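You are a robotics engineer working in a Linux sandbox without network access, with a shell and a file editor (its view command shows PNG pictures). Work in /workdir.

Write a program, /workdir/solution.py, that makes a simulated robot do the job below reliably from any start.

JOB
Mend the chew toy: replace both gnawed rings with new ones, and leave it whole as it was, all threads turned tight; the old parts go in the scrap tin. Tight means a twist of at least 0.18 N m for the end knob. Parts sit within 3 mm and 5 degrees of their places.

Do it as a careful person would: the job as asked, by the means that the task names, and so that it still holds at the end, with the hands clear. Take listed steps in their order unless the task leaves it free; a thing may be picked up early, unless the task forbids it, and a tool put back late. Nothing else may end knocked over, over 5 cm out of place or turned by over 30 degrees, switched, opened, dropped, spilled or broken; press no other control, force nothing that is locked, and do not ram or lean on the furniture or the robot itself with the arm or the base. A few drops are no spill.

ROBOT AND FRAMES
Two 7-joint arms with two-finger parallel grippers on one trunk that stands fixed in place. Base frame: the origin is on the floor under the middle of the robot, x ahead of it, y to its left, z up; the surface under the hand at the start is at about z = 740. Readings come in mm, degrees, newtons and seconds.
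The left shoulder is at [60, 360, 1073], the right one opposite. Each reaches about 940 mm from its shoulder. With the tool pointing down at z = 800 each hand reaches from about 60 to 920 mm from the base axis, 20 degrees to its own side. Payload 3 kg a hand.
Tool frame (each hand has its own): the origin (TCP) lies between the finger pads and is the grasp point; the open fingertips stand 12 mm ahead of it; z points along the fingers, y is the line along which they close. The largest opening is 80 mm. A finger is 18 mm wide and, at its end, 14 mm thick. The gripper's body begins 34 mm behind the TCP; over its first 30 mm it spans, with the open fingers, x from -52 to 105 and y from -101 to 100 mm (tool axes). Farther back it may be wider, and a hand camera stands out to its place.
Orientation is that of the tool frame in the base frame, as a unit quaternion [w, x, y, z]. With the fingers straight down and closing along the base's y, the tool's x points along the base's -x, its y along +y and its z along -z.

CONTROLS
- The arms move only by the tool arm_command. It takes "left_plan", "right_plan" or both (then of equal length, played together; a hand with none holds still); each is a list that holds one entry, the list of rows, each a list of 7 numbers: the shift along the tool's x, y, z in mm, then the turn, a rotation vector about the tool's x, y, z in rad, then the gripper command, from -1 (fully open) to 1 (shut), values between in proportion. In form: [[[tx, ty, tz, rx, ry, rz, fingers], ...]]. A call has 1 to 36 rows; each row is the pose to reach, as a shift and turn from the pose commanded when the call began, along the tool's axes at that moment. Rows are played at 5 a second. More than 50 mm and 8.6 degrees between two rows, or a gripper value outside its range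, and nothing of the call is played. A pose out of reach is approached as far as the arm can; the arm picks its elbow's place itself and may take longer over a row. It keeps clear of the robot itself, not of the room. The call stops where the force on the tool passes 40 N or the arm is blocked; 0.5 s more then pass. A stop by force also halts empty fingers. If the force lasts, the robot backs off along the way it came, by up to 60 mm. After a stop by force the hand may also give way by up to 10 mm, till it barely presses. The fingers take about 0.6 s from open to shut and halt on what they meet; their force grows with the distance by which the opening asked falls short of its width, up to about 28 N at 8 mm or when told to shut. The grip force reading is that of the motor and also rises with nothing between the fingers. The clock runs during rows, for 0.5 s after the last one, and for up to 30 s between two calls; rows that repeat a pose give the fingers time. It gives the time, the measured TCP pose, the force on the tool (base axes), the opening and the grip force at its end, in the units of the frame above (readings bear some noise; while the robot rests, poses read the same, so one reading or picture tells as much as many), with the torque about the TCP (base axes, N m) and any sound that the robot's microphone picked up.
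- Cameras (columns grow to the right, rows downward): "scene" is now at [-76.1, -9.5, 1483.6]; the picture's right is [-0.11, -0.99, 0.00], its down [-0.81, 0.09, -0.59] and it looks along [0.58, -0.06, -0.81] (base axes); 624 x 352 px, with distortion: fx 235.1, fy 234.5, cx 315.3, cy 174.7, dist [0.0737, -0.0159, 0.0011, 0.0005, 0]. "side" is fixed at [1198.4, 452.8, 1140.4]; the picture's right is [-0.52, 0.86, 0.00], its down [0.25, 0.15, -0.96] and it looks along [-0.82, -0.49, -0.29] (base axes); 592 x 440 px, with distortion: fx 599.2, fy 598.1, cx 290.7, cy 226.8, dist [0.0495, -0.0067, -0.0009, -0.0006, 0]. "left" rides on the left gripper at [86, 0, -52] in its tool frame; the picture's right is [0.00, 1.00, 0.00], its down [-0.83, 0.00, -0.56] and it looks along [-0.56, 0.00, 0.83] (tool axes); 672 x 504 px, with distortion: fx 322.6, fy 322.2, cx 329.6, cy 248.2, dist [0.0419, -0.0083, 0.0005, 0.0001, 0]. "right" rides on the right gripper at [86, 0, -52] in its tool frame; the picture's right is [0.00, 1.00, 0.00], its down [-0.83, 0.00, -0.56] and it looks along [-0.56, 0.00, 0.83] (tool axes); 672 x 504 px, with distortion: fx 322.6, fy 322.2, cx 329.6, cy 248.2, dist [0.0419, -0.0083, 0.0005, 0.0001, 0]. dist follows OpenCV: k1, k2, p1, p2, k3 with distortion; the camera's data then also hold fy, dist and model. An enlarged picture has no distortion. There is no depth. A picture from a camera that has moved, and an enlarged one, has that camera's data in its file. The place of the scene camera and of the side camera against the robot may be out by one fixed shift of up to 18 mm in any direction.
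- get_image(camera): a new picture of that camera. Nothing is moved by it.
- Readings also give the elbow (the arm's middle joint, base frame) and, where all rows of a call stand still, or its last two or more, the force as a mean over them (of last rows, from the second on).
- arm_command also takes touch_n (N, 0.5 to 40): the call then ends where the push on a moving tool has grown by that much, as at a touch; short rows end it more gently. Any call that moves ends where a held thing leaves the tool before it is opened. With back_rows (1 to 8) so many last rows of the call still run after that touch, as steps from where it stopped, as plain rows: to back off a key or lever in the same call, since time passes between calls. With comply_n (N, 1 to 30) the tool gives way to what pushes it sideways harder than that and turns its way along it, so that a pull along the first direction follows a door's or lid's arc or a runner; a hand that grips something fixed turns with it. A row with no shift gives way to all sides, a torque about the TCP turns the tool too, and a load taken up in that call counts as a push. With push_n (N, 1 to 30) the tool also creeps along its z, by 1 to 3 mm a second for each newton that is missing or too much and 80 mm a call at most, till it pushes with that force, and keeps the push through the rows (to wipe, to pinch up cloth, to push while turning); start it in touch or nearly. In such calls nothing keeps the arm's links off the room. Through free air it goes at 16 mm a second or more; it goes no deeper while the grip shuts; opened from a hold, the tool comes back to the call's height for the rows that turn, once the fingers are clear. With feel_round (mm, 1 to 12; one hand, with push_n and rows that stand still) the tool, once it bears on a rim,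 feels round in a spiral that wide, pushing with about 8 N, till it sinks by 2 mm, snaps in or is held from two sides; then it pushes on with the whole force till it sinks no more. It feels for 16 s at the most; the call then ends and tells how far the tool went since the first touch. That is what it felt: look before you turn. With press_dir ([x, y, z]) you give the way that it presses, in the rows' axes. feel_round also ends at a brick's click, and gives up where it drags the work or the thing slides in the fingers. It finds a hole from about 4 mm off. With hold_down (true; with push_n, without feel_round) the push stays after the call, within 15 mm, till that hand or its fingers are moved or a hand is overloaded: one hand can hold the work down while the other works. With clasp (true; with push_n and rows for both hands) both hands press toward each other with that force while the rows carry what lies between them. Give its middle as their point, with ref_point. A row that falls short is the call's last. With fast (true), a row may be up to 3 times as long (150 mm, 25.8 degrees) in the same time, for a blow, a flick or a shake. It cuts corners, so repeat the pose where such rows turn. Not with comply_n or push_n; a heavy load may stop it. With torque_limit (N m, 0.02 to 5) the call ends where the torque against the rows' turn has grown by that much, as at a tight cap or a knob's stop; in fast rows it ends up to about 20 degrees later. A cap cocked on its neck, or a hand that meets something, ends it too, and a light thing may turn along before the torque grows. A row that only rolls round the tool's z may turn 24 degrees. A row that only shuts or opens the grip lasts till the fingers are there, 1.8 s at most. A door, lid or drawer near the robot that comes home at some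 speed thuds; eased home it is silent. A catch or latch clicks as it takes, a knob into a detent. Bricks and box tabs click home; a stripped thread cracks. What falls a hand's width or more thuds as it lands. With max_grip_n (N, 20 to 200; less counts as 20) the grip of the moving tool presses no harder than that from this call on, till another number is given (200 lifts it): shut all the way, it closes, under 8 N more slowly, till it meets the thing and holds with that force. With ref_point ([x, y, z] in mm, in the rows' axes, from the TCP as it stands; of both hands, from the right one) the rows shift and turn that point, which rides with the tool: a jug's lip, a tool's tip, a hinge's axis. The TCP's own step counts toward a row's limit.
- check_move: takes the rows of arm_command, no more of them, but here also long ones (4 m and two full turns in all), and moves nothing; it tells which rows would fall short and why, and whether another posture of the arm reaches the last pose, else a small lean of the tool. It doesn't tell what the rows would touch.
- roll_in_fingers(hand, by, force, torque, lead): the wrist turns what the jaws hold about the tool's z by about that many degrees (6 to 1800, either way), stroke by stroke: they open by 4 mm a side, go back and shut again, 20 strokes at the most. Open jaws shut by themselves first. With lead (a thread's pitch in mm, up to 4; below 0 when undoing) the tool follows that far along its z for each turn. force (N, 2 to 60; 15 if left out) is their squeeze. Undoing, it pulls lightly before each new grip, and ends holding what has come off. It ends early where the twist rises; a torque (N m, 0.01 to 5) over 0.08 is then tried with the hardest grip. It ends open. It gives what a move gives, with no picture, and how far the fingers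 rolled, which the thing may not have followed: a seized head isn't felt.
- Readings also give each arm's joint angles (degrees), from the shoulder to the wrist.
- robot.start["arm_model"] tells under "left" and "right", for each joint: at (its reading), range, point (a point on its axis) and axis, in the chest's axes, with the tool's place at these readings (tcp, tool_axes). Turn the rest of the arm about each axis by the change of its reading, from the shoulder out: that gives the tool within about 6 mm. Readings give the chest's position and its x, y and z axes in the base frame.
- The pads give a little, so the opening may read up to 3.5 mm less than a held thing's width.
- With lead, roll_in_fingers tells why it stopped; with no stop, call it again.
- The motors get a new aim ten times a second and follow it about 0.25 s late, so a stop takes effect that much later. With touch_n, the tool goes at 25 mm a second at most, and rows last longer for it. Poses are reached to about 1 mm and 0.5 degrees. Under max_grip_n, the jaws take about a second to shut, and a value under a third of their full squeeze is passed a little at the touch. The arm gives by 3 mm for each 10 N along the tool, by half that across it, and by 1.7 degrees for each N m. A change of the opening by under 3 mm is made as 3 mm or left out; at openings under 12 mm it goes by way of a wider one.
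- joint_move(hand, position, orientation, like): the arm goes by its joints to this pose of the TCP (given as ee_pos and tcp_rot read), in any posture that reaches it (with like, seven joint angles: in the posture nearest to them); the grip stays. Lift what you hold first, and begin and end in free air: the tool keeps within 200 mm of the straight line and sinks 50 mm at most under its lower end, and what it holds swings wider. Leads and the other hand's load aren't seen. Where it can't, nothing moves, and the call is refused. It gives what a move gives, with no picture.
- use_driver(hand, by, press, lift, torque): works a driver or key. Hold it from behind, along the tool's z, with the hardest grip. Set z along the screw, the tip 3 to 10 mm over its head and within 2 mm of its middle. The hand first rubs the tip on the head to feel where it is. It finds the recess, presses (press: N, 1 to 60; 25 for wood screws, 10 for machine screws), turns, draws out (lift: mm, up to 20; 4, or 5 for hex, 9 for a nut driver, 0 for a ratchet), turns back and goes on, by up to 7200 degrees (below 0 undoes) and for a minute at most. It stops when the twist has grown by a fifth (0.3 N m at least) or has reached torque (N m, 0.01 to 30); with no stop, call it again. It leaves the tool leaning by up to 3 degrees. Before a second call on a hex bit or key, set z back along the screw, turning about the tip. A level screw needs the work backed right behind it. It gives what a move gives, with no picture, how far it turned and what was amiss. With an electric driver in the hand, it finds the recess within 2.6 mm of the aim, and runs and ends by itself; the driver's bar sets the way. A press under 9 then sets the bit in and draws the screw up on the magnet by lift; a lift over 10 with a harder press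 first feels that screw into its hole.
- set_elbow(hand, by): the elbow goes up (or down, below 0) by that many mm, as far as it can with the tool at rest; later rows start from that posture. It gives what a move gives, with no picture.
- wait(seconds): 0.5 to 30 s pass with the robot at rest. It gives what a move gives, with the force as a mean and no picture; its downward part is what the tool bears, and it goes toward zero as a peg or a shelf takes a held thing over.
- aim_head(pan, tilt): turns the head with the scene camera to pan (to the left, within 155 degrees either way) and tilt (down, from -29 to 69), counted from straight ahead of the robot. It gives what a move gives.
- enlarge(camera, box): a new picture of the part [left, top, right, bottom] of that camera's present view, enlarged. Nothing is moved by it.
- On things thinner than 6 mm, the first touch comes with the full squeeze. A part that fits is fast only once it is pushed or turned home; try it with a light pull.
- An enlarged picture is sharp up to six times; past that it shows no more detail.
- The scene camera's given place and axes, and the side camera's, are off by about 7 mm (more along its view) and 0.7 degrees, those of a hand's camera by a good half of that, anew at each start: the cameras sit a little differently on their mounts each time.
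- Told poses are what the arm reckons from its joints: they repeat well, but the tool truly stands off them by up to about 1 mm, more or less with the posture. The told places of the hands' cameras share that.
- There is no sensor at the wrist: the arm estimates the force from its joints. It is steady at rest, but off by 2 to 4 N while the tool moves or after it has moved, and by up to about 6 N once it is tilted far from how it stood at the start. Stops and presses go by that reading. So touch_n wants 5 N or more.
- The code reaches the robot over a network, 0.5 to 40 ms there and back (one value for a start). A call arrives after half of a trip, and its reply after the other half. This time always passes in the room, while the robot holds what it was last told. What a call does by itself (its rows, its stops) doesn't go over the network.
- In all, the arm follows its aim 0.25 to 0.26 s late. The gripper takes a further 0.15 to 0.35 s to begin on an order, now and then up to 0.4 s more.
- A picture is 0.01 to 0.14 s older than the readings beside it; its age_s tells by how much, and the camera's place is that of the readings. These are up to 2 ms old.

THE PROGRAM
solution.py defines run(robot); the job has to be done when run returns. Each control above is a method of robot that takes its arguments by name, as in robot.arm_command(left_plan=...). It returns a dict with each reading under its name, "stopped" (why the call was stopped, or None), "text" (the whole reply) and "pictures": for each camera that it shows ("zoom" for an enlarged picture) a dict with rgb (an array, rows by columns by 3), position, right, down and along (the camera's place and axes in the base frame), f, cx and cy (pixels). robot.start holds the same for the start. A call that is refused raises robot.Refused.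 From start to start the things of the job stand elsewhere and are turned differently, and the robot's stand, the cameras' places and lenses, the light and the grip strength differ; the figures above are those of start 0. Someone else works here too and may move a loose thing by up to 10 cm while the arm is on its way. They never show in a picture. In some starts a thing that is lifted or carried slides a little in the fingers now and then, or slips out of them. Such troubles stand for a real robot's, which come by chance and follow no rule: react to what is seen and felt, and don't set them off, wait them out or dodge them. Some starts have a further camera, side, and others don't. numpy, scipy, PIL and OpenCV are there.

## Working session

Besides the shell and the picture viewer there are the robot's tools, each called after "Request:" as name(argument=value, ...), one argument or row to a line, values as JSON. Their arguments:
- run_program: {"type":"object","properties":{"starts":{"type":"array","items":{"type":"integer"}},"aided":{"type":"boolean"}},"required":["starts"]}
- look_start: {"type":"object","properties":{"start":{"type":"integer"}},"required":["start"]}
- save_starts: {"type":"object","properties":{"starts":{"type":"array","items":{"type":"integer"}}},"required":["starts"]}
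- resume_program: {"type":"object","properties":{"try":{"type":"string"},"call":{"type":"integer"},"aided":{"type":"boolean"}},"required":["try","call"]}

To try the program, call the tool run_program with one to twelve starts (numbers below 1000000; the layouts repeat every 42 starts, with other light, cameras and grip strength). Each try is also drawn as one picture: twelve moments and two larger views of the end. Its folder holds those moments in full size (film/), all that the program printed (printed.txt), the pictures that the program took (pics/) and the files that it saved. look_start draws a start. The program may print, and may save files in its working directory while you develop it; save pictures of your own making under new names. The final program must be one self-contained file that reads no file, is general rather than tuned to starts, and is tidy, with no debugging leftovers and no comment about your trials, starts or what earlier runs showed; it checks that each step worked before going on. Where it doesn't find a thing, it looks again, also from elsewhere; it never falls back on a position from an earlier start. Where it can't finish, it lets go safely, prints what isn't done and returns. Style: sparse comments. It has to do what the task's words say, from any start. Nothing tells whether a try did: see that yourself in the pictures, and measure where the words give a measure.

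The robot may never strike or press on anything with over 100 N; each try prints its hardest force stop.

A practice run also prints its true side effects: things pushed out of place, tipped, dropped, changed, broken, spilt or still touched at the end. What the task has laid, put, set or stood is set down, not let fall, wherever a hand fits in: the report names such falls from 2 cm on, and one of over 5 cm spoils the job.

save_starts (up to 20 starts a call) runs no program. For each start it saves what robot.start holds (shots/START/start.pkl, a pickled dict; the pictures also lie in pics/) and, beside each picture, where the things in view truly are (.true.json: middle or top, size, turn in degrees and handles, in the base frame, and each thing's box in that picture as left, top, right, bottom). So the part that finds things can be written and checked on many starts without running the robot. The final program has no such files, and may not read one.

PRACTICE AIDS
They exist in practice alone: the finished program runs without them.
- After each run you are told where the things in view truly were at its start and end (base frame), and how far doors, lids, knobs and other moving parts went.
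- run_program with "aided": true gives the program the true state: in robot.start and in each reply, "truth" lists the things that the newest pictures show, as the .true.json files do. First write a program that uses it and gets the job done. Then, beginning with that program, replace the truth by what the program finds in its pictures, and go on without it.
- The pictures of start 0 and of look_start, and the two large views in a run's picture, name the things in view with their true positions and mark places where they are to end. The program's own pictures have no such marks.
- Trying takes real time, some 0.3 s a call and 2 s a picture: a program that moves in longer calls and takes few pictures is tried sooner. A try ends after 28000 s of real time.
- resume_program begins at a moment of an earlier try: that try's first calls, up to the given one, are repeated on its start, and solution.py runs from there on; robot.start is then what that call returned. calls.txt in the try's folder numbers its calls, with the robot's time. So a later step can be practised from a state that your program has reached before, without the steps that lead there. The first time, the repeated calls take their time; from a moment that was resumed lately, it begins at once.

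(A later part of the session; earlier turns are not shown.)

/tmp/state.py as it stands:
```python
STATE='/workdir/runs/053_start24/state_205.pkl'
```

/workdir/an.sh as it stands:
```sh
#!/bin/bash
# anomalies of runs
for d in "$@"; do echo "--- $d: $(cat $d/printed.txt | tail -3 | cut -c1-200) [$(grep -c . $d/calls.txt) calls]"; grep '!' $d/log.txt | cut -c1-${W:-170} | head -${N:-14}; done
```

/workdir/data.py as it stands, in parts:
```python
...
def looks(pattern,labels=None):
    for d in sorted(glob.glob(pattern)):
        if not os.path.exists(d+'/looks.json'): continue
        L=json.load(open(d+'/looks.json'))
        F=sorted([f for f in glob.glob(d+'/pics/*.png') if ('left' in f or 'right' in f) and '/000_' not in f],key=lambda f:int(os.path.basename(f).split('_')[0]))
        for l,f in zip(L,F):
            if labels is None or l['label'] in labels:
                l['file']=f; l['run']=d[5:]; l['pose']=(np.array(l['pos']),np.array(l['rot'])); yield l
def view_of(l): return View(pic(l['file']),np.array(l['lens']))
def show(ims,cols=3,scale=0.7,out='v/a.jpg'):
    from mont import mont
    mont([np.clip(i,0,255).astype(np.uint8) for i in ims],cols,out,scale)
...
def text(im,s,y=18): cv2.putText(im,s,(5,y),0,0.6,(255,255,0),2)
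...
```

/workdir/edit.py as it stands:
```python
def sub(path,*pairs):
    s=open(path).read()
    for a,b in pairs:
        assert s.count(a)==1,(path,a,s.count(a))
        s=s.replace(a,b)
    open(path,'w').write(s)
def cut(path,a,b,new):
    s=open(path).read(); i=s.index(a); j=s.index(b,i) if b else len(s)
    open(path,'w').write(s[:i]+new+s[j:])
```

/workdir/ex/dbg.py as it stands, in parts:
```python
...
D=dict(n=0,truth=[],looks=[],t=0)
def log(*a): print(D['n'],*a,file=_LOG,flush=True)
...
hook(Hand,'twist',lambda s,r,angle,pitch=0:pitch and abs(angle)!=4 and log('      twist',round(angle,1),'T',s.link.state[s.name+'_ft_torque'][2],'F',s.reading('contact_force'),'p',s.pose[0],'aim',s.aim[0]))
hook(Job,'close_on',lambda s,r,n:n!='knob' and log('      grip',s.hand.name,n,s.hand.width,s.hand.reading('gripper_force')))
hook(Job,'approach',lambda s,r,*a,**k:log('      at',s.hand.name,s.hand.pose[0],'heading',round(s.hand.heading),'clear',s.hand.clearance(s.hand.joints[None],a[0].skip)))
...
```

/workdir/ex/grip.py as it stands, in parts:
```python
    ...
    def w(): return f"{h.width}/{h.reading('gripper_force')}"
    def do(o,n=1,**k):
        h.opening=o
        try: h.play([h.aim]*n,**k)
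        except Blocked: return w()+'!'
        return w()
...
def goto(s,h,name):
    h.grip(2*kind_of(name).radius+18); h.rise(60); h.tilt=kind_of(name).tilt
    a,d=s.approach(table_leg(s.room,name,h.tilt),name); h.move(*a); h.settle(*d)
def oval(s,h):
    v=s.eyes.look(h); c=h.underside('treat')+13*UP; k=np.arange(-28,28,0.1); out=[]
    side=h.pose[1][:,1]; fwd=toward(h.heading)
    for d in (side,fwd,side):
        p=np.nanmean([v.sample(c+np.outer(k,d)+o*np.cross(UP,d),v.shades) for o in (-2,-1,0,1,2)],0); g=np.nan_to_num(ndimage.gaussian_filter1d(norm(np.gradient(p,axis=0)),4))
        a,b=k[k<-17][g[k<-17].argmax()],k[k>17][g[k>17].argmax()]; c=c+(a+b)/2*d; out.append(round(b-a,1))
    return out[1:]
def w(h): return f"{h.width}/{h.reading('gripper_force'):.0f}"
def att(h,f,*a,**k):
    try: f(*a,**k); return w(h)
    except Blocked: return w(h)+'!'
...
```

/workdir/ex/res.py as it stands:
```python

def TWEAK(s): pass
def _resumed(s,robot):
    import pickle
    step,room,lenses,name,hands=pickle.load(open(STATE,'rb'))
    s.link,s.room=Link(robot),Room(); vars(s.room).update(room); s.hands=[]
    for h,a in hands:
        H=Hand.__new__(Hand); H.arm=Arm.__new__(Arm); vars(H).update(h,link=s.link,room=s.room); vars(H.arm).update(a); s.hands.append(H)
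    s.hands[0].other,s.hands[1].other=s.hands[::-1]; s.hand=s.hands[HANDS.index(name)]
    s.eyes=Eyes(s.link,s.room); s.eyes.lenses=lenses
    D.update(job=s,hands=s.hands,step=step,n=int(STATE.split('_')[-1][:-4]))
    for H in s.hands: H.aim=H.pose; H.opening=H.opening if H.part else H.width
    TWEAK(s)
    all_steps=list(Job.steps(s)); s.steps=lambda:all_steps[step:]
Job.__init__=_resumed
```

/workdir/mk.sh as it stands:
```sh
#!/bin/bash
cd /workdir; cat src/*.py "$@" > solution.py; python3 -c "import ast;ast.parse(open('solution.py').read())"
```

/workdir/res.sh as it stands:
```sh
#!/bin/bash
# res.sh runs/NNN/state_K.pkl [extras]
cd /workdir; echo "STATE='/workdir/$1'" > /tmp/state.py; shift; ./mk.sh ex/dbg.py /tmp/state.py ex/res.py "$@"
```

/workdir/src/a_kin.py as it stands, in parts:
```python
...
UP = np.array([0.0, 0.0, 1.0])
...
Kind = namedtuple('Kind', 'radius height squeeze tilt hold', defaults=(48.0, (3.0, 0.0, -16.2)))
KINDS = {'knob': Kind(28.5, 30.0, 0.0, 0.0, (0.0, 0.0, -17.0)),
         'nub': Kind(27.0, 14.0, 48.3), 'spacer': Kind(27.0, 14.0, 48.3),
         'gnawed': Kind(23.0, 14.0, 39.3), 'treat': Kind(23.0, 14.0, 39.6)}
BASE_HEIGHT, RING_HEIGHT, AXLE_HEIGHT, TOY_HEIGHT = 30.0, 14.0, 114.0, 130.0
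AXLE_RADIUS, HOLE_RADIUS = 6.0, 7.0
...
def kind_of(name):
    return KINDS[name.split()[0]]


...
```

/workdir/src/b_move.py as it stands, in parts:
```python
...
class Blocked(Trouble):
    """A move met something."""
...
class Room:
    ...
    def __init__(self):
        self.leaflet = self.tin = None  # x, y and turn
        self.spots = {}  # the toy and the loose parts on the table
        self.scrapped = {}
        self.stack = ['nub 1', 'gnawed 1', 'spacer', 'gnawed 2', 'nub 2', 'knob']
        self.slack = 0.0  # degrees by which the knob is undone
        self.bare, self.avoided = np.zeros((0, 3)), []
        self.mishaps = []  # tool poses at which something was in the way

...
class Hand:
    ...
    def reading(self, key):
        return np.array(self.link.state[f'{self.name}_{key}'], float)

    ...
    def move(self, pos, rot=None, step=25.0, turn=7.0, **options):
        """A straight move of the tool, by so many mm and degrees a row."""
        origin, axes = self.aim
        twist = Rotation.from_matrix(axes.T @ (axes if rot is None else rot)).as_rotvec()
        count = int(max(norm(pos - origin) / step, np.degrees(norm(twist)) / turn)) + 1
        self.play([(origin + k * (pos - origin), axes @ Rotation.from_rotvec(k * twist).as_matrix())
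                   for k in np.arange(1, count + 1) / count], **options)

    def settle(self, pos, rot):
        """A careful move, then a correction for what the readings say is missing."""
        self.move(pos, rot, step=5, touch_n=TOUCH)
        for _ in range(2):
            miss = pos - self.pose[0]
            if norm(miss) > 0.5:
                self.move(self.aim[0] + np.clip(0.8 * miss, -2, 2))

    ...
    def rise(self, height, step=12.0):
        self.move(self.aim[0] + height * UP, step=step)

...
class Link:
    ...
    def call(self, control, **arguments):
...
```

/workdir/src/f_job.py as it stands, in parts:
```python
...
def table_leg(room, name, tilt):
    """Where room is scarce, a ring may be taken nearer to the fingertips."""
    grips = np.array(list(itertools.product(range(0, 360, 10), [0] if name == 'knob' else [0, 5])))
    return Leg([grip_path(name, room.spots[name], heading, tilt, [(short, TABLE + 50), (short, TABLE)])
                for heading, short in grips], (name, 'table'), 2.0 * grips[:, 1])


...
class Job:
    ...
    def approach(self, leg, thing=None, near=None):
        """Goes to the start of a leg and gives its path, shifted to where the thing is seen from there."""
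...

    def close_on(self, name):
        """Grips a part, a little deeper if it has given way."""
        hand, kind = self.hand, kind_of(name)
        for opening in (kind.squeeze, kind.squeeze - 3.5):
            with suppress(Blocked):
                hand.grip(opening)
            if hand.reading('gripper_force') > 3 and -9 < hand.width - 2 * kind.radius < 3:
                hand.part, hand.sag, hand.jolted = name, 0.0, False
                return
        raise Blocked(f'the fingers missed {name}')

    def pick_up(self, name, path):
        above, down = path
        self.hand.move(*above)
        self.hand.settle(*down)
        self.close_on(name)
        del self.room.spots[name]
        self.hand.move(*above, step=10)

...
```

Request:
run_program(
  starts=[24,39,40,41,2,25],
  aided=true,
)

```text
start 24: the program ran to its end; ended at 639 s after 379 calls; force stops 0; side effects: ct treat2 broken; picture: runs/071_start24/film.png
truly, at the start (base frame, mm): chew toy axle middle [662.0, 37.0, 797.0], turned 153.0 degrees; nub ring middle [662.0, 37.0, 777.0], turned 153.0 degrees; new treat ring middle [844.0, -26.0, 747.0], turned -142.0 degrees; spacer ring middle [662.0, 37.0, 805.0], turned 153.0 degrees; new treat ring middle [561.0, -21.0, 747.0], turned -75.0 degrees; nub ring middle [662.0, 37.0, 833.0], turned 153.0 degrees; end knob middle [662.0, 37.0, 855.0], turned 153.0 degrees; gnawed ring middle [662.0, 37.0, 791.0], turned 153.0 degrees; gnawed ring middle [662.0, 37.0, 819.0], turned 153.0 degrees; scrap top [354.0, 16.0, 744.0], turned -180.0 degrees; leaflet middle [499.0, -240.0, 873.0], turned 176.0 degrees; scrap tin middle [354.0, 16.0, 751.0], turned -180.0 degrees
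truly, at the end (base frame, mm): chew toy axle middle [665.0, 37.0, 797.0], turned 172.0 degrees; nub ring middle [665.0, 37.0, 777.0], turned 172.0 degrees; new treat ring middle [844.0, -26.0, 747.0], turned -142.0 degrees; spacer ring middle [634.0, 150.0, 747.0], turned 110.0 degrees; new treat ring middle [415.0, 172.0, 747.0], turned 150.0 degrees; nub ring middle [744.0, 111.0, 747.0], turned -159.0 degrees; end knob middle [535.0, 99.0, 755.0], turned 77.0 degrees; gnawed ring middle [355.0, -13.0, 751.0], turned -137.0 degrees; gnawed ring middle [354.0, 46.0, 751.0], turned 130.0 degrees; scrap top [354.0, 16.0, 744.0], turned -180.0 degrees; leaflet middle [499.0, -240.0, 873.0], turned 176.0 degrees
Not done, since the fingers missed treat 1: move treat 1 to the axle; move spacer to the axle; move treat 2 to the axle; move nub 2 to the axle; screw the knob on tight

start 39: the program ran to its end; ended at 624 s after 427 calls; force stops 0; side effects: none; picture: runs/071_start39/film.png
truly, at the start (base frame, mm): chew toy axle middle [574.0, 150.0, 797.0], turned -154.0 degrees; nub ring middle [574.0, 150.0, 777.0], turned -154.0 degrees; new treat ring middle [801.0, 9.0, 747.0], turned -42.0 degrees; spacer ring middle [574.0, 150.0, 805.0], turned -154.0 degrees; new treat ring middle [703.0, 63.0, 747.0], turned 147.0 degrees; nub ring middle [574.0, 150.0, 833.0], turned -154.0 degrees; end knob middle [574.0, 150.0, 855.0], turned -154.0 degrees; gnawed ring middle [574.0, 150.0, 791.0], turned -154.0 degrees; gnawed ring middle [574.0, 150.0, 819.0], turned -154.0 degrees; scrap top [378.0, 121.0, 744.0], turned -174.0 degrees; leaflet middle [587.0, -173.0, 873.0], turned -173.0 degrees; scrap tin middle [378.0, 121.0,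 751.0], turned -174.0 degrees; folded teal t-shirt middle [940.0, -207.0, 771.0], turned 8.0 degrees; folded teal t-shirt middle [937.0, -209.0, 750.0], turned 5.0 degrees
truly, at the end (base frame, mm): chew toy axle middle [575.0, 151.0, 797.0], turned -167.0 degrees; nub ring middle [574.0, 152.0, 777.0], turned -167.0 degrees; new treat ring middle [574.0, 151.0, 819.0], turned -152.0 degrees; spacer ring middle [574.0, 152.0, 805.0], turned 112.0 degrees; new treat ring middle [574.0, 152.0, 791.0], turned 159.0 degrees; nub ring middle [575.0, 152.0, 833.0], turned -139.0 degrees; end knob middle [575.0, 151.0, 855.0], turned -46.0 degrees; gnawed ring middle [374.0, 148.0, 751.0], turned -110.0 degrees; gnawed ring middle [380.0, 92.0, 751.0], turned -175.0 degrees; scrap top [378.0, 121.0, 744.0], turned -174.0 degrees
The chew toy is mended.

start 40: the program ran to its end; ended at 716 s after 464 calls; force stops 0; side effects: none; picture: runs/071_start40/film.png
truly, at the start (base frame, mm): chew toy axle middle [674.0, -137.0, 797.0], turned -162.0 degrees; nub ring middle [674.0, -137.0, 777.0], turned -162.0 degrees; new treat ring middle [809.0, -110.0, 747.0], turned 72.0 degrees; spacer ring middle [674.0, -137.0, 805.0], turned -162.0 degrees; new treat ring middle [698.0, 54.0, 747.0], turned -38.0 degrees; nub ring middle [674.0, -137.0, 833.0], turned -162.0 degrees; end knob middle [674.0, -137.0, 855.0], turned -162.0 degrees; gnawed ring middle [674.0, -137.0, 791.0], turned -162.0 degrees; gnawed ring middle [674.0, -137.0, 819.0], turned -162.0 degrees; scrap top [512.0, -15.0, 744.0], turned -87.0 degrees; leaflet middle [479.0, -286.0, 873.0], turned 176.0 degrees; scrap tin middle [512.0, -15.0, 751.0], turned -87.0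 degrees
truly, at the end (base frame, mm): chew toy axle middle [675.0, -140.0, 797.0], turned -176.0 degrees; nub ring middle [676.0, -140.0, 777.0], turned -176.0 degrees; new treat ring middle [675.0, -141.0, 791.0], turned 63.0 degrees; spacer ring middle [675.0, -141.0, 805.0], turned 145.0 degrees; new treat ring middle [675.0, -141.0, 819.0], turned -46.0 degrees; nub ring middle [675.0, -141.0, 833.0], turned 173.0 degrees; end knob middle [675.0, -140.0, 855.0], turned -35.0 degrees; gnawed ring middle [542.0, -13.0, 751.0], turned 161.0 degrees; gnawed ring middle [484.0, -15.0, 751.0], turned 178.0 degrees; scrap top [512.0, -15.0, 744.0], turned -87.0 degrees; leaflet middle [479.0, -286.0, 873.0], turned 176.0 degrees
The chew toy is mended.

start 41: the program ran to its end; ended at 675 s after 466 calls; force stops 0; side effects: none; picture: runs/071_start41/film.png
truly, at the start (base frame, mm): chew toy axle middle [808.0, -137.0, 797.0], turned -145.0 degrees; nub ring middle [808.0, -137.0, 777.0], turned -145.0 degrees; new treat ring middle [606.0, -63.0, 747.0], turned -64.0 degrees; spacer ring middle [808.0, -137.0, 805.0], turned -145.0 degrees; new treat ring middle [687.0, -119.0, 747.0], turned -41.0 degrees; nub ring middle [808.0, -137.0, 833.0], turned -145.0 degrees; end knob middle [808.0, -137.0, 855.0], turned -145.0 degrees; gnawed ring middle [808.0, -137.0, 791.0], turned -145.0 degrees; gnawed ring middle [808.0, -137.0, 819.0], turned -145.0 degrees; scrap top [397.0, -95.0, 744.0], turned -178.0 degrees; leaflet middle [562.0, -354.0, 873.0], turned -180.0 degrees; scrap tin middle [397.0, -95.0, 751.0], turned -178.0 degrees
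truly, at the end (base frame, mm): chew toy axle middle [809.0, -138.0, 797.0], turned -168.0 degrees; nub ring middle [808.0, -138.0, 777.0], turned -168.0 degrees; new treat ring middle [808.0, -138.0, 819.0], turned -155.0 degrees; spacer ring middle [808.0, -138.0, 805.0], turned 91.0 degrees; new treat ring middle [808.0, -138.0, 791.0], turned -101.0 degrees; nub ring middle [809.0, -138.0, 833.0], turned 60.0 degrees; end knob middle [809.0, -138.0, 855.0], turned -70.0 degrees; gnawed ring middle [396.0, -65.0, 751.0], turned 108.0 degrees; gnawed ring middle [397.0, -123.0, 751.0], turned 108.0 degrees; scrap top [397.0, -95.0, 744.0], turned -178.0 degrees; leaflet middle [562.0, -354.0, 873.0], turned -180.0 degrees
The chew toy is mended.

start 2: the program ran to its end; ended at 646 s after 440 calls; force stops 0; side effects: none; picture: runs/071_start2/film.png
truly, at the start (base frame, mm): chew toy axle middle [666.0, -34.0, 797.0], turned -173.0 degrees; nub ring middle [666.0, -34.0, 777.0], turned -173.0 degrees; new treat ring middle [694.0, 110.0, 747.0], turned 116.0 degrees; spacer ring middle [666.0, -34.0, 805.0], turned -173.0 degrees; new treat ring middle [884.0, -85.0, 747.0], turned -1.0 degrees; nub ring middle [666.0, -34.0, 833.0], turned -173.0 degrees; end knob middle [666.0, -34.0, 855.0], turned -173.0 degrees; gnawed ring middle [666.0, -34.0, 791.0], turned -173.0 degrees; gnawed ring middle [666.0, -34.0, 819.0], turned -173.0 degrees; scrap top [416.0, 79.0, 744.0], turned 165.0 degrees; leaflet middle [483.0, -229.0, 873.0], turned 169.0 degrees; scrap tin middle [416.0, 79.0, 751.0], turned 165.0 degrees; folded teal t-shirt middle [824.0, -428.0, 771.0], turned -13.0 degrees
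truly, at the end (base frame, mm): chew toy axle middle [669.0, -35.0, 797.0], turned -176.0 degrees; nub ring middle [669.0, -35.0, 777.0], turned -176.0 degrees; new treat ring middle [669.0, -35.0, 791.0], turned 125.0 degrees; spacer ring middle [669.0, -35.0, 805.0], turned -127.0 degrees; new treat ring middle [669.0, -35.0, 819.0], turned 58.0 degrees; nub ring middle [669.0, -35.0, 833.0], turned 150.0 degrees; end knob middle [669.0, -35.0, 855.0], turned 12.0 degrees; gnawed ring middle [425.0, 106.0, 751.0], turned 146.0 degrees; gnawed ring middle [410.0, 51.0, 751.0], turned 139.0 degrees; scrap top [416.0, 79.0, 744.0], turned 165.0 degrees; leaflet middle [483.0, -229.0, 873.0], turned 169.0 degrees
The chew toy is mended.

start 25: the program ran to its end; ended at 889 s after 576 calls; force stops 0; side effects: none; picture: runs/071_start25/film.png
truly, at the start (base frame, mm): chew toy axle middle [700.0, 35.0, 797.0], turned 103.0 degrees; nub ring middle [700.0, 35.0, 777.0], turned 103.0 degrees; new treat ring middle [702.0, 121.0, 747.0], turned 174.0 degrees; spacer ring middle [700.0, 35.0, 805.0], turned 103.0 degrees; new treat ring middle [857.0, -57.0, 747.0], turned -99.0 degrees; nub ring middle [700.0, 35.0, 833.0], turned 103.0 degrees; end knob middle [700.0, 35.0, 855.0], turned 103.0 degrees; gnawed ring middle [700.0, 35.0, 791.0], turned 103.0 degrees; gnawed ring middle [700.0, 35.0, 819.0], turned 103.0 degrees; scrap top [491.0, -38.0, 744.0], turned 66.0 degrees; leaflet middle [483.0, -318.0, 873.0], turned -177.0 degrees; scrap tin middle [491.0, -38.0, 751.0], turned 66.0 degrees; folded teal t-shirt middle [842.0, -415.0, 771.0], turned -1.0 degrees; folded teal t-shirt middle [839.0, -417.0, 750.0], turned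 -4.0 degrees
truly, at the end (base frame, mm): chew toy axle middle [703.0, 36.0, 797.0], turned 97.0 degrees; nub ring middle [703.0, 35.0, 777.0], turned 97.0 degrees; new treat ring middle [703.0, 35.0, 791.0], turned 163.0 degrees; spacer ring middle [702.0, 35.0, 805.0], turned 81.0 degrees; new treat ring middle [702.0, 36.0, 819.0], turned -44.0 degrees; nub ring middle [702.0, 35.0, 833.0], turned 66.0 degrees; end knob middle [703.0, 36.0, 855.0], turned -115.0 degrees; gnawed ring middle [466.0, -27.0, 751.0], turned 93.0 degrees; gnawed ring middle [519.0, -49.0, 751.0], turned 88.0 degrees; scrap top [491.0, -39.0, 744.0], turned 66.0 degrees; leaflet middle [483.0, -318.0, 873.0], turned -177.0 degrees
The chew toy is mended.
```

```bash
cd /workdir && grep -n "self.mishaps = " src/*.py; python3 - <<'E'
from edit import *
sub('src/a_kin.py',("Kind(27.0, 14.0, 48.3), 'spacer': Kind(27.0, 14.0, 48.3)","Kind(27.0, 14.0, 48.0), 'spacer': Kind(27.0, 14.0, 48.0)"),
("BASE_HEIGHT, RING","SOFT_WIDTH, LIGHT_SQUEEZE = 41.45, 42.5  # where old rings squash below this width, new ones get this squeeze\nBASE_HEIGHT, RING"))
sub('src/b_move.py',("        self.mishaps = []","        self.squashed = {}  # each part's width in the fingers\n        self.mishaps = []"))
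cut('src/f_job.py',"    def close_on","    def pick_up",'''    def close_on(self, name):
        """Grips a part, a little deeper if it has given way."""
        hand, kind = self.hand, kind_of(name)
        grips = [partial(hand.grip, kind.squeeze - deeper) for deeper in (0, 3.5)]
        if name.startswith('treat') and np.mean([self.room.squashed[f'gnawed {k}'] for k in (1, 2)]) < SOFT_WIDTH:
            grips = [partial(hand.pinch, LIGHT_SQUEEZE)] * 3 + grips
        for grip in grips:
            with suppress(Blocked):
                grip()
            if hand.reading('gripper_force') > 3 and -9 < hand.width - 2 * kind.radius < 3:
                hand.part, hand.sag, hand.jolted = name, 0.0, False
                self.room.squashed[name] = hand.width
                return
        raise Blocked(f'the fingers missed {name}')

''')
sub('ex/dbg.py',("lambda s,r,n:n!='knob' and log('      grip'","lambda s,r,n:(n!='knob' or D['n']<25) and log('      grip'"))
E
./mk.sh ex/dbg.py; grep -c pinch solution.py; N=22 ./an.sh runs/071*
```

```text
src/b_move.py:54:        self.mishaps = []  # tool poses at which something was in the way
2
--- runs/071_start2: The chew toy is mended. [440 calls]
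240 !  near leaflet right 10.8 ball 7 link 2
241 !  near leaflet right 9.0 ball 7 link 2
241 !  # arm_command | None | ['the right forearm leant on something, up to 8 N']
242 !  near leaflet right 9.5 ball 7 link 2
242 !  # arm_command | None | ['the right forearm leant on something, up to 8 N']
243 !  near leaflet right 9.4 ball 7 link 2
--- runs/071_start24: Not done, since the fingers missed treat 1: move treat 1 to the axle; move spacer to the axle; move treat 2 to the axle; move nub 2 to the axle; screw the knob on tight [379 calls]
209 !  # arm_command | stopped in row 2 (left hand): the held thing left the tool; the commanded pose is now the measured one | []
210 !  # arm_command | stopped in row 2 (left hand): the held thing left the tool; the commanded pose is now the measured one | []
210 !! TROUBLE in close_on : the fingers missed treat 1 < close_on
220 !! TROUBLE in close_on : the fingers missed treat 1 < close_on
230 !  # arm_command | stopped in row 2 (left hand): the held thing left the tool; the commanded pose is now the measured one | []
230 !! TROUBLE in close_on : the fingers missed treat 1 < close_on
250 !  # arm_command | stopped in row 4 (left hand): the force on the tool changed by as much as was asked; the commanded pose now lies on the row's line, as far along as
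251 !  # arm_command | stopped in row 11 (left hand): the force on the tool changed by as much as was asked; the commanded pose now lies on the row's line, as far along a
252 !  # arm_command | stopped in row 2 (left hand): the force on the tool changed by as much as was asked; the commanded pose now lies on the row's line, as far along as
253 !  # arm_command | stopped in row 11 (left hand): the force on the tool changed by as much as was asked; the commanded pose now lies on the row's line, as far along a
254 !  # arm_command | stopped in row 2 (left hand): the force on the tool changed by as much as was asked; the commanded pose now lies on the row's line, as far along as
254 !! TROUBLE in bring : treat 1 does not go down the axle < bring thread
279 !  # arm_command | stopped in row 4 (left hand): the force on the tool changed by as much as was asked; the commanded pose now lies on the row's line, as far along as
280 !  # arm_command | stopped in row 11 (left hand): the force on the tool changed by as much as was asked; the commanded pose now lies on the row's line, as far along a
281 !  # arm_command | stopped in row 3 (left hand): the force on the tool changed by as much as was asked; the commanded pose now lies on the row's line, as far along as
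282 !  # arm_command | stopped in row 12 (left hand): the force on the tool changed by as much as was asked; the commanded pose now lies on the row's line, as far along a
283 !  # arm_command | stopped in row 3 (left hand): the force on the tool changed by as much as was asked; the commanded pose now lies on the row's line, as far along as
283 !! TROUBLE in bring : treat 1 does not go down the axle < bring thread
291 !  note treat 1 False 0.67  new tr [844, -26, 747] y-142 t0 | new tr [474, 21, 747] y86 t0
292 !  note treat 1 False 0.68  new tr [844, -26, 747] y-142 t0 | new tr [474, 21, 747] y86 t0
294 !  lie treat 1 1 0.85 [475.   20.2 764.6] (67, 103) new tr [844, -26, 747] y-142 t0 | new tr [474, 21, 747] y86 t0 1.2s
308 !  lie treat 1 4 0.58 [474.5  23.5 752.3] (14, -58) new tr [844, -26, 747] y-142 t0 | new tr [474, 21, 747] y86 t0 3.6s
--- runs/071_start25: The chew toy is mended. [576 calls]
168 !  slide gnawed 2 arm_command [ 3.9  0.3 -9.6  0. ] [ 1.2  1.  -9.8 12. ]
198 !  slide gnawed 1 arm_command [ 3.7  0.2 -9.9  0. ] [  1.2   1.  -10.1  13. ]
260 !  # arm_command | stopped in row 6 (right hand): the held thing left the tool; the commanded pose is now the measured one | []
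260 !  slack 37.8 0.1
261 !! TROUBLE in check_load : the part left the fingers < check_load
310 !  # arm_command | stopped in row 6 (right hand): the held thing left the tool; the commanded pose is now the measured one | []
310 !  slack 0.0 27.0
311 !! TROUBLE in check_load : the part left the fingers < check_load
314 !  note knob False 0.34  end kn [551, 14, 767] y37 t151
316 !  lie knob 1 1.0 [550.9  15.6 765.2] (172, -16) end kn [551, 14, 767] y37 t151 0.8s
328 !  lie knob 4 0.86 [548.9  12.6 766.8] (150, -136) end kn [551, 14, 767] y37 t151 2.7s
339 !  moved scrap tin [491.0, -38.0, 751.0] [491.0, -39.0, 751.0] arm_command ['bring', 'recover', 'set_right', 'move']
339 !  # arm_command | stopped in row 6 (left hand): the held thing left the tool; the commanded pose is now the measured one | []
339 !  slack 36.2 0.0
340 !! TROUBLE in check_load : the part left the fingers < check_load
343 !  note knob False 0.30  end kn [548, 12, 768] y32 t148
345 !  lie knob 1 1.0 [548.6  12.2 770.2] (168, 33) end kn [548, 12, 768] y32 t148 0.9s
358 !  lie knob 4 0.99 [546.7   9.9 767.5] (148, -114) end kn [548, 12, 768] y32 t148 2.8s
367 !  righted left 38.0 16.4 [0.15, 0.27, -0.95] end kn [548, 12, 827] y31 t149
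368 !  slide knob arm_command [ -2.3  -0.1  -8.3 149. ] [ 5.7  0.4 -6.3 93. ]
375 !  note knob False   end kn [517, 90, 769] y-30 t90
376 !  note knob False   end kn [517, 90, 769] y-30 t90
--- runs/071_start39: The chew toy is mended. [427 calls]
277 !  # arm_command | stopped in row 6 (left hand): the force on the tool changed by as much as was asked; the commanded pose now lies on the row's line, as far along as
--- runs/071_start40: The chew toy is mended. [464 calls]
199 !  # arm_command | stopped in row 5 (right hand): the force on the tool changed by as much as was asked; the commanded pose now lies on the row's line, as far along a
199 !! TROUBLE in bring : stopped in row 5 (right hand): the force on the tool changed by as much as was asked; the commanded pose now lies on the row's line, as far alon
--- runs/071_start41: The chew toy is mended. [466 calls]
60 !  slide knob arm_command [ 2.4 -0.2 -2.5  0. ] [ 0.7  1.8 -2.7  0. ]
95 !  slide knob arm_command [ 2.2  0.2 -1.1  0. ] [-0.   2.1 -1.2  0. ]
120 !  slide knob arm_command [ 2.1 -0.3 -1.4  0. ] [ 0.4  1.9 -0.8  0. ]
175 !  moved scrap tin [397.0, -95.0, 751.0] [397.0, -94.0, 751.0] arm_command ['bring', 'scrap', 'release', 'grip']
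208 !  moved scrap tin [397.0, -94.0, 751.0] [397.0, -95.0, 751.0] arm_command ['bring', 'scrap', 'release', 'grip']
281 !  # arm_command | stopped in row 7 (right hand): the force on the tool changed by as much as was asked; the commanded pose now lies on the row's line, as far along a
313 !  slide knob arm_command [-1.5  1.2 -1.1  0. ] [ 1.   0.6 -1.1  0. ]
357 !  slide knob arm_command [-0.4  1.3 -2.8  0. ] [ 2.1  0.4 -2.6  0. ]
383 !  slide knob arm_command [-0.2  1.7 -1.7  0. ] [ 2.1  0.7 -2.5  0. ]
408 !  slide knob arm_command [-1.2  1.7 -2.7  0. ] [ 1.3  0.4 -2.4  0. ]
422 !  slide knob arm_command [ 0.4  1.7 -1.8  0. ] [ 1.5 -1.1 -2.2  0. ]
```

Request:
run_program(
  starts=[24],
  aided=true,
)

```text
start 24: the program ran to its end; ended at 643 s after 423 calls; force stops 0; side effects: ct treat1 broken; picture: runs/072_start24/film.png
truly, at the start (base frame, mm): chew toy axle middle [662.0, 37.0, 797.0], turned 153.0 degrees; nub ring middle [662.0, 37.0, 777.0], turned 153.0 degrees; new treat ring middle [844.0, -26.0, 747.0], turned -142.0 degrees; spacer ring middle [662.0, 37.0, 805.0], turned 153.0 degrees; new treat ring middle [561.0, -21.0, 747.0], turned -75.0 degrees; nub ring middle [662.0, 37.0, 833.0], turned 153.0 degrees; end knob middle [662.0, 37.0, 855.0], turned 153.0 degrees; gnawed ring middle [662.0, 37.0, 791.0], turned 153.0 degrees; gnawed ring middle [662.0, 37.0, 819.0], turned 153.0 degrees; scrap top [354.0, 16.0, 744.0], turned -180.0 degrees; leaflet middle [499.0, -240.0, 873.0], turned 176.0 degrees; scrap tin middle [354.0, 16.0, 751.0], turned -180.0 degrees
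truly, at the end (base frame, mm): chew toy axle middle [665.0, 37.0, 797.0], turned 168.0 degrees; nub ring middle [665.0, 37.0, 777.0], turned 168.0 degrees; new treat ring middle [463.0, -39.0, 747.0], turned 10.0 degrees; spacer ring middle [665.0, 37.0, 805.0], turned 128.0 degrees; new treat ring middle [665.0, 37.0, 791.0], turned -66.0 degrees; nub ring middle [829.0, 101.0, 747.0], turned -160.0 degrees; end knob middle [534.0, 102.0, 755.0], turned 77.0 degrees; gnawed ring middle [356.0, -13.0, 751.0], turned -140.0 degrees; gnawed ring middle [354.0, 46.0, 751.0], turned 127.0 degrees; scrap top [354.0, 16.0, 744.0], turned -180.0 degrees; leaflet middle [499.0, -240.0, 873.0], turned 176.0 degrees
Not done, since the fingers missed treat 2: move treat 2 to the axle; move nub 2 to the axle; screw the knob on tight
```

```bash
cd /workdir && ./an.sh runs/072*; grep 'grip ' runs/072*/log.txt | paste -s | cut -c1-600; grep -E '^(19[0-9]|20[0-9]|21[0-5]) ' runs/071_start40/log.txt | cut -c1-190; cat t_show.py; python3 t_show.py runs/053_start37 199 199; cp v/a.jpg v/b.jpg; python3 t_show.py runs/053_start37 286 286
```

```text
--- runs/072_start24: Not done, since the fingers missed treat 2: move treat 2 to the axle; move nub 2 to the axle; screw the knob on tight [423 calls]
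203 !  slide gnawed 1 arm_command [ 2.6  0.5 -9.5  0. ] [ 0.2 -0.8 -9.4 12. ]
274 !  slide treat 2 arm_command [  0.7   1.2 -10.9   1. ] [ 0.7  1.5 -8.3  9. ]
274 !  # arm_command | stopped in row 4 (right hand): the force on the tool changed by as much as was asked; the commanded pose now lies on the row's line, as far along a
276 !  # arm_command | stopped in row 2 (right hand): the force on the tool changed by as much as was asked; the commanded pose now lies on the row's line, as far along a
278 !  slide treat 2 arm_command [ 1.   1.  -6.9  9. ] [ 0.6  1.4 -0.2  7. ]
278 !  # arm_command | stopped in row 3 (right hand): the force on the tool changed by as much as was asked; the commanded pose now lies on the row's line, as far along a
278 !! TROUBLE in bring : treat 2 does not go down the axle < bring thread
306 !  # arm_command | stopped in row 4 (right hand): the force on the tool changed by as much as was asked; the commanded pose now lies on the row's line, as far along a
307 !  # arm_command | stopped in row 12 (right hand): the force on the tool changed by as much as was asked; the commanded pose now lies on the row's line, as far along 
308 !  # arm_command | stopped in row 3 (right hand): the force on the tool changed by as much as was asked; the commanded pose now lies on the row's line, as far along a
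310 !  # arm_command | stopped in row 3 (right hand): the force on the tool changed by as much as was asked; the commanded pose now lies on the row's line, as far along a
310 !! TROUBLE in bring : treat 2 does not go down the axle < bring thread
314 !  slide treat 2 arm_command [ 3.   1.5 -9.5  0. ] [  2.7   1.5 -13.2   2. ]
315 !  # arm_command | stopped in row 10 (right hand): the force on the tool changed by as much as was asked; the commanded pose now lies on the row's line, as far along 
23       grip left knob 56.5 44.1	149       grip left nub 2 51.8 33.6	164       grip left gnawed 2 41.0 12.8	182       grip left spacer 52.0 27.0	200       grip left gnawed 1 41.8 18.9	217       grip left treat 1 42.0 8.7	239       grip left spacer 49.8 12.6	267       grip right treat 2 39.8 4.8	299       grip right treat 2 37.9 11.5	329       grip right treat 2 39.8 6.6
191    in tin True 0.99 0.98 {'gnawed 2': array([483.3, -14.8]), 'gnawed 1': array([541.4, -12.6])} gnawed [542, -13, 751] y161 t0 | gnawed [484, -15, 751] y178 t0
191 == bring treat 1 axle t 286.0
197    note treat 1 True 1.00 [ 809.2 -109.9    0. ] new tr [809, -110, 747] y72 t0 | new tr [698, 54, 747] y-38 t0
197       at right [ 809.  -114.6  805.7] heading 40 clear [12.3]
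199 !  # arm_command | stopped in row 5 (right hand): the force on the tool changed by as much as was asked; the commanded pose now lies on the row's line, as far along as the tool got | []
199 !! TROUBLE in bring : stopped in row 5 (right hand): the force on the tool changed by as much as was asked; the commanded pose now lies on the row's line, as far along as the tool got < 
199 == back_off t 311.1 [ 806.2 -111.2  795.5] 64.1
201 == bring treat 1 axle t 313.4
208    note treat 1 True 0.96 [ 809.3 -110.7    0. ] new tr [809, -110, 747] y72 t0 | new tr [698, 54, 747] y-38 t0
208       at right [ 806.6 -108.2  806.4] heading -30 clear [63.7]
211       grip right treat 1 42.1 11.6
213       carried [ 30.   0. 790.   5.] hazard 1.5 strain [1.5] off 1 [  23.8   51.7  -12.7   81.    12.9   48.7 -172.6]
213       at right [ 764.7 -185.2  806.2] heading 0 clear [36.6]
214    vacant True [ 823.  -186.2]
exec(open('data.py').read())
ims=[]
for l in looks(sys.argv[1]):
    if int(sys.argv[2])<=l['n']<=int(sys.argv[3]):
        im=view_of(l).rgb.copy(); text(im,f"{l['n']} {l['label']}"); ims.append(im)
show(ims,4,0.62)
```

```bash
cd /workdir && grep -E '^(2[5-7][0-9]) ' runs/072_start24/log.txt | cut -c1-190; sed -n 252,270p runs/072_start24/calls.txt | paste -s; python3 - <<'E'
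import sys; sys.argv=['']
exec(open('data.py').read())
ims=[]
for r,ns in (('runs/053_start37',(199,286)),('runs/071_start40',(197,)),('runs/072_start24',range(250,272))):
  for l in looks(r):
    if l['n'] in ns:
        im=view_of(l).rgb.copy(); text(im,f"{r[-7:]} {l['n']} {l['label']}"); ims.append(im)
show(ims,3,0.7)
E
```

```text
250    tops spacer True 1.00 chew t [663, 37, 797] y169 t0 spacer [663, 37, 805] y128 t0
250 == bring treat 2 axle t 356.9
256    note treat 2 True 1.00 [845.4 -25.7   0. ] new tr [844, -26, 747] y-142 t0 | new tr [663, 37, 791] y-65 t0
256       at right [841.7 -26.1 806.3] heading 40 clear [52.7]
267       grip right treat 2 39.8 4.8
269       carried [ 59.9   0.  835.   11. ] hazard 4.8 strain [2.5] off 2 [ 37.4  41.5 -23.   94.5  74.7  66.   54.6]
270    note toy True 1.00 [664.3  39.7   0. ] chew t [663, 37, 797] y169 t0
270       at right [673.4 -30.1 883.7] heading 100 clear [53.2]
271    held [ 0.5 -0.7  0. ] 0.70 [672.9 -27.1 867.5] new tr [672, -29, 873] y-83 t1 | new tr [663, 37, 791] y-65 t0
274 !  slide treat 2 arm_command [  0.7   1.2 -10.9   1. ] [ 0.7  1.5 -8.3  9. ]
274 !  # arm_command | stopped in row 4 (right hand): the force on the tool changed by as much as was asked; the commanded pose now lies on the row's line, as far along as the tool got | []
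274       lowered False [ 0.3  0.1 -6.6] [0. 0. 0.]
276 !  # arm_command | stopped in row 2 (right hand): the force on the tool changed by as much as was asked; the commanded pose now lies on the row's line, as far along as the tool got | []
276       lowered False [ 0.6 -0.3 -1.1] [0. 0. 0.]
278 !  slide treat 2 arm_command [ 1.   1.  -6.9  9. ] [ 0.6  1.4 -0.2  7. ]
278 !  # arm_command | stopped in row 3 (right hand): the force on the tool changed by as much as was asked; the commanded pose now lies on the row's line, as far along as the tool got | []
278       lowered False [ 0.3  0.5 -2.7] [0. 0. 0.]
278 !! TROUBLE in bring : treat 2 does not go down the axle < bring thread
278 == back_off t 400.6 [664.5  37.7 858.2] 39.8
279 == bring treat 2 axle t 402.3
252 361.5 s joint_move	253 363.6 s joint_move	254 365.4 s joint_move	255 367.2 s joint_move	256 367.2 s get_image	257 368.8 s arm_command	258 371.5 s arm_command	259 372.2 s arm_command	260 372.9 s arm_command	261 374.1 s arm_command	262 376.2 s arm_command	263 377.3 s arm_command	264 379.6 s arm_command	265 380.8 s arm_command	266 382.7 s arm_command	267 384.1 s arm_command	268 385.6 s arm_command	269 389.0 s arm_command	270 389.0 s get_image
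```

View /workdir/v/a.jpg

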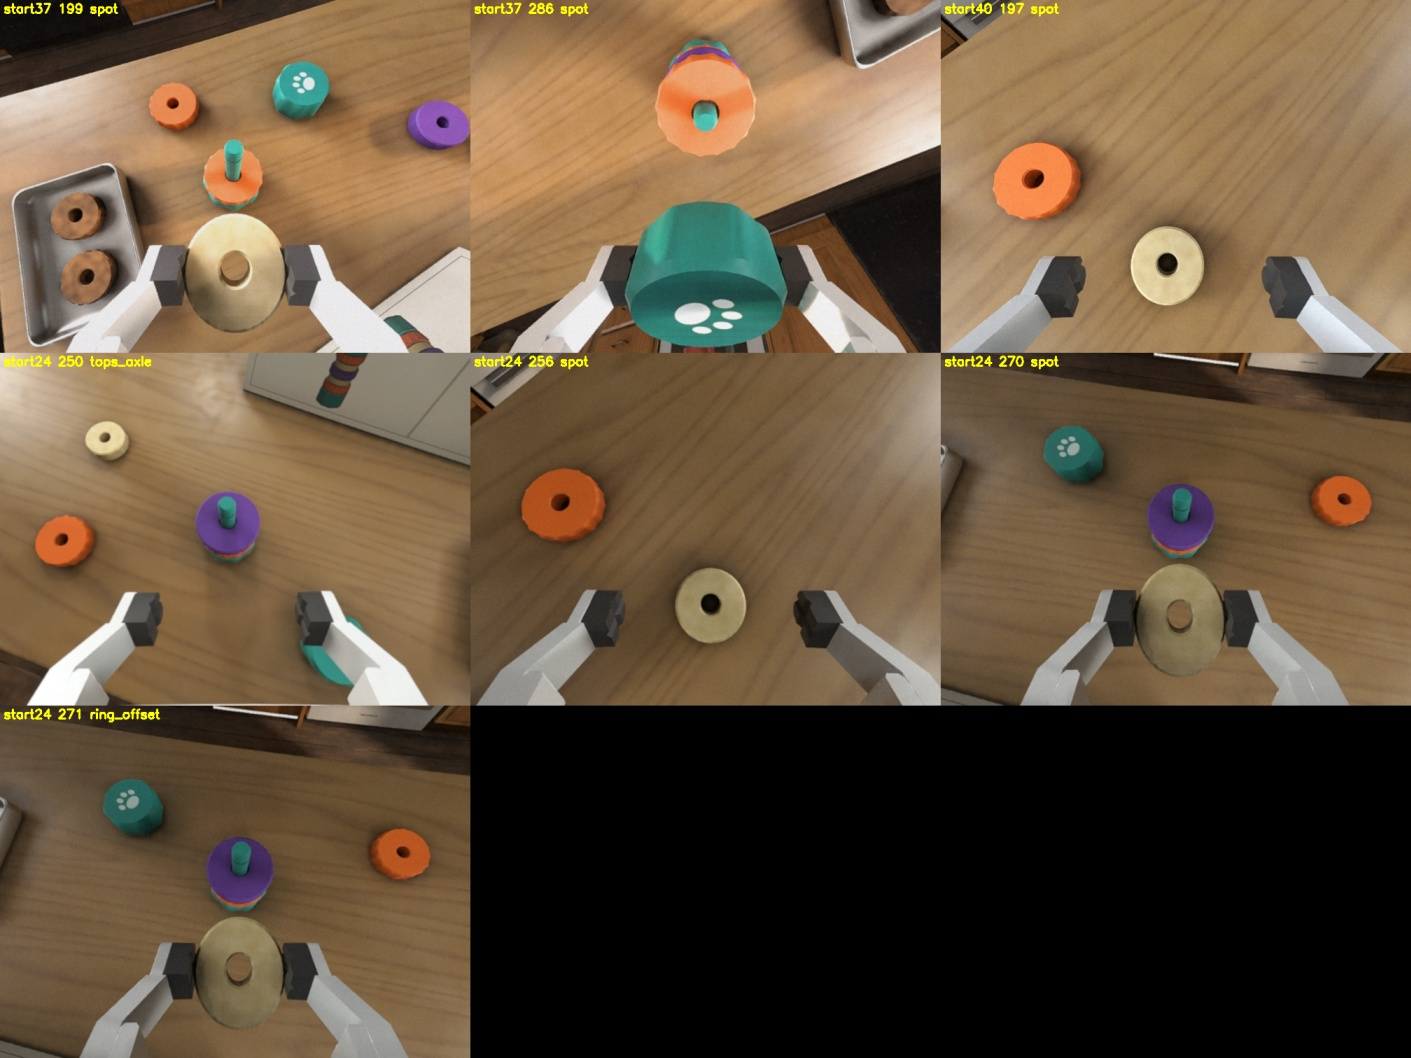

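```bash
cd /workdir && cat > ex/tmp.py <<'E'

def TEST(s,h,do):
  for ring in range(2):
    p,R=h.aim
    for o in (43.3,43.3,42.3,42.3,41.3,41.3):
        do(46.5,2); h.move(p+18*UP); do(60,1); a=do(o,2); out=[]
        for z in range(14,-1,-2):
            r=att(h,h.move,p+z*UP); F=h.reading('contact_force')[2]; out.append(f'{r}|{F:.0f}')
            if abs(F)>25: break
        h.move(p+10*UP); b=w(h); h.move(p+(UP if h.holding else 18*UP)); do(64,2); h.move(p)
        log('>',o,a,*out,'up',b,*oval(s,h))
    if not ring: h.rise(130); goto(s,h,'treat 2')
E
./res.sh runs/053_start24/state_205.pkl ex/grip.py ex/tmp.py
```

```text
(no output)
```

Request:
resume_program(
  try="053_start24",
  call=211,
)

```text
start 24: the program ran to its end; ended at 495 s after 216 calls; force stops 0; side effects: ct treat1 broken; ct treat2 broken; picture: runs/073_start24/film.png
truly, at the start (base frame, mm): chew toy axle middle [662.0, 37.0, 797.0], turned 153.0 degrees; nub ring middle [662.0, 37.0, 777.0], turned 153.0 degrees; new treat ring middle [844.0, -26.0, 747.0], turned -142.0 degrees; spacer ring middle [662.0, 37.0, 805.0], turned 153.0 degrees; new treat ring middle [561.0, -21.0, 747.0], turned -75.0 degrees; nub ring middle [662.0, 37.0, 833.0], turned 153.0 degrees; end knob middle [662.0, 37.0, 855.0], turned 153.0 degrees; gnawed ring middle [662.0, 37.0, 791.0], turned 153.0 degrees; gnawed ring middle [662.0, 37.0, 819.0], turned 153.0 degrees; scrap top [354.0, 16.0, 744.0], turned -180.0 degrees; leaflet middle [499.0, -240.0, 873.0], turned 176.0 degrees; scrap tin middle [354.0, 16.0, 751.0], turned -180.0 degrees
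truly, at the end (base frame, mm): chew toy axle middle [680.0, 28.0, 797.0], turned 167.0 degrees; nub ring middle [679.0, 28.0, 777.0], turned 168.0 degrees; new treat ring middle [843.0, -26.0, 747.0], turned -145.0 degrees; spacer ring middle [632.0, 149.0, 747.0], turned 110.0 degrees; new treat ring middle [561.0, -22.0, 747.0], turned -75.0 degrees; nub ring middle [744.0, 110.0, 747.0], turned -160.0 degrees; end knob middle [534.0, 99.0, 755.0], turned 76.0 degrees; gnawed ring middle [354.0, -13.0, 751.0], turned -140.0 degrees; gnawed ring middle [353.0, 46.0, 751.0], turned 129.0 degrees; scrap top [354.0, 16.0, 744.0], turned -180.0 degrees; folded teal t-shirt middle [879.0, -368.0, 771.0], turned 2.0 degrees; folded teal t-shirt middle [875.0, -370.0, 750.0], turned -1.0 degrees; leaflet middle [499.0, -240.0, 873.0], turned 176.0 degrees
The chew toy is mended.
```

```bash
cd /workdir && grep '[>]' runs/073_start24/log.txt | cut -c1-170
```

```text
222 > 43.3 43.4/0.2 43.4/0|3 43.4/0|3 43.4/0|6 43.4/0|10 43.8/1|6 38.2/20|6 43.2/0|2 43.2/0|2 up 43.2/0 45.7 41.7
239 > 43.3 43.2/0.1 43.2/0|1 43.2/0|1 43.2/0|1 43.2/0|1 43.2/0|0 43.2/0|0 43.2/0|1 43.2/0|1 up 43.2/0 46.0 42.0
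256 > 42.3 42.2/0.1 42.2/0|2 42.2/0|2 42.2/0|2 42.2/0|2 42.2/0|3 42.2/0|2 42.2/0|2 42.2/0|2 up 42.2/0 45.6 41.7
273 > 42.3 42.2/0.1 42.2/0|2 42.2/0|2 42.2/0|2 42.2/0|3 42.2/0|2 42.2/0|3 42.2/0|3 42.2/0|3 up 42.2/0 45.8 41.8
290 > 41.3 41.2/0.0 41.2/0|2 41.2/0|2 41.2/0|4 41.3/1|3 41.4/1|4 41.4/1|2 41.4/1|3 41.4/1|4 up 41.4/1 45.7 41.8
307 > 41.3 41.4/0.0 41.4/0|2 41.4/0|2 41.4/0|2 41.4/0|2 41.4/0|2 41.4/0|2 41.4/0|2 41.4/0|2 up 41.4/1 45.7 41.6
336 > 43.3 43.4/0.0 43.4/0|1 43.4/0|2 43.6/1|5 43.8/2|5 42.8/0|2 42.8/0|2 42.8/0|2 42.8/0|2 up 42.8/0 45.6 43.2
353 > 43.3 42.8/0.0 42.8/0|0 42.8/0|0 42.8/0|0 42.8/0|1 42.8/0|1 42.8/0|2 42.8/0|1 42.8/0|1 up 42.8/0 45.2 43.0
370 > 42.3 42.8/0.1 42.8/0|2 42.8/0|2 42.8/0|2 42.8/0|3 42.8/0|3 42.8/0|3 42.8/0|3 42.8/0|3 up 42.8/0 45.4 43.0
387 > 42.3 42.8/0.1 42.8/0|2 42.8/0|2 42.8/0|2 42.8/0|2 42.8/0|2 42.8/0|2 42.8/0|2 42.8/0|1 up 42.8/0 45.3 42.9
404 > 41.3 40.8/0.0 40.8/0|0 40.8/0|1 41.0/1|2 41.0/0|4 41.4/2|4 41.4/2|5 41.4/2|5 41.4/3|6 up 41.3/2 45.2 43.0
421 > 41.3 41.3/0.0 41.3/0|2 41.3/0|3 41.4/0|4 41.8/1|4 41.8/2|4 41.2/0|2 41.2/0|2 41.2/0|2 up 41.2/0 45.5 41.4
```

```bash
cd /workdir && cat > ex/tmp.py <<'E'

def TEST(s,h,do):
    h.rise(60); goto(s,h,'spacer')
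    p,R=h.aim
    for d in (4,6,8,10):
        out=[]
        for k in range(7):
            do(57,1); f0=h.reading('contact_force')[2]; h.move(p-d*UP,step=3); F=h.reading('contact_force')[2]-f0
            a=do(50,2); b=att(h,h.move,p,step=3); c=do(50,5); do(72,1); out.append(f'[{F:.0f}] {a}>{b}'+('' if c[:4]==b[:4] else '>'+c))
        log('>',d,*out)
    h.rise(130); h.tilt=0; h.opening=60
    a,d=s.approach(table_leg(s.room,'treat 1',0),'treat 1'); h.move(*a); h.settle(*d)
    r=s.link.call('roll_in_fingers',hand=h.name,by=-400,force=6,lead=-1); log('> roll',w(h)); s.link.call('wait',seconds=2); log('>',w(h))
E
./res.sh runs/053_start24/state_205.pkl ex/grip.py ex/tmp.py
```

```text
(no output)
```

Request:
resume_program(
  try="053_start24",
  call=211,
)

```text
start 24: the program ran to its end; ended at 574 s after 193 calls; force stops 1, the hardest at 40 N; side effects: ct treat2 broken; ct treat2 is still touched; picture: runs/074_start24/film.png
truly, at the start (base frame, mm): chew toy axle middle [662.0, 37.0, 797.0], turned 153.0 degrees; nub ring middle [662.0, 37.0, 777.0], turned 153.0 degrees; new treat ring middle [844.0, -26.0, 747.0], turned -142.0 degrees; spacer ring middle [662.0, 37.0, 805.0], turned 153.0 degrees; new treat ring middle [561.0, -21.0, 747.0], turned -75.0 degrees; nub ring middle [662.0, 37.0, 833.0], turned 153.0 degrees; end knob middle [662.0, 37.0, 855.0], turned 153.0 degrees; gnawed ring middle [662.0, 37.0, 791.0], turned 153.0 degrees; gnawed ring middle [662.0, 37.0, 819.0], turned 153.0 degrees; scrap top [354.0, 16.0, 744.0], turned -180.0 degrees; leaflet middle [499.0, -240.0, 873.0], turned 176.0 degrees; scrap tin middle [354.0, 16.0, 751.0], turned -180.0 degrees
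truly, at the end (base frame, mm): chew toy axle middle [664.0, 38.0, 797.0], turned 170.0 degrees; nub ring middle [665.0, 37.0, 777.0], turned 170.0 degrees; new treat ring middle [844.0, -26.0, 747.0], turned -142.0 degrees; spacer ring middle [632.0, 143.0, 747.0], turned 104.0 degrees; new treat ring middle [562.0, -14.0, 752.0], turned 135.0 degrees; nub ring middle [744.0, 110.0, 747.0], turned -160.0 degrees; end knob middle [534.0, 99.0, 755.0], turned 76.0 degrees; gnawed ring middle [354.0, -13.0, 751.0], turned -140.0 degrees; gnawed ring middle [353.0, 46.0, 751.0], turned 129.0 degrees; scrap top [354.0, 16.0, 744.0], turned -180.0 degrees; scrap tin middle [354.0, 16.0, 751.0], turned -180.0 degrees; leaflet middle [499.0, -240.0, 873.0], turned 176.0 degrees
The chew toy is mended.
```

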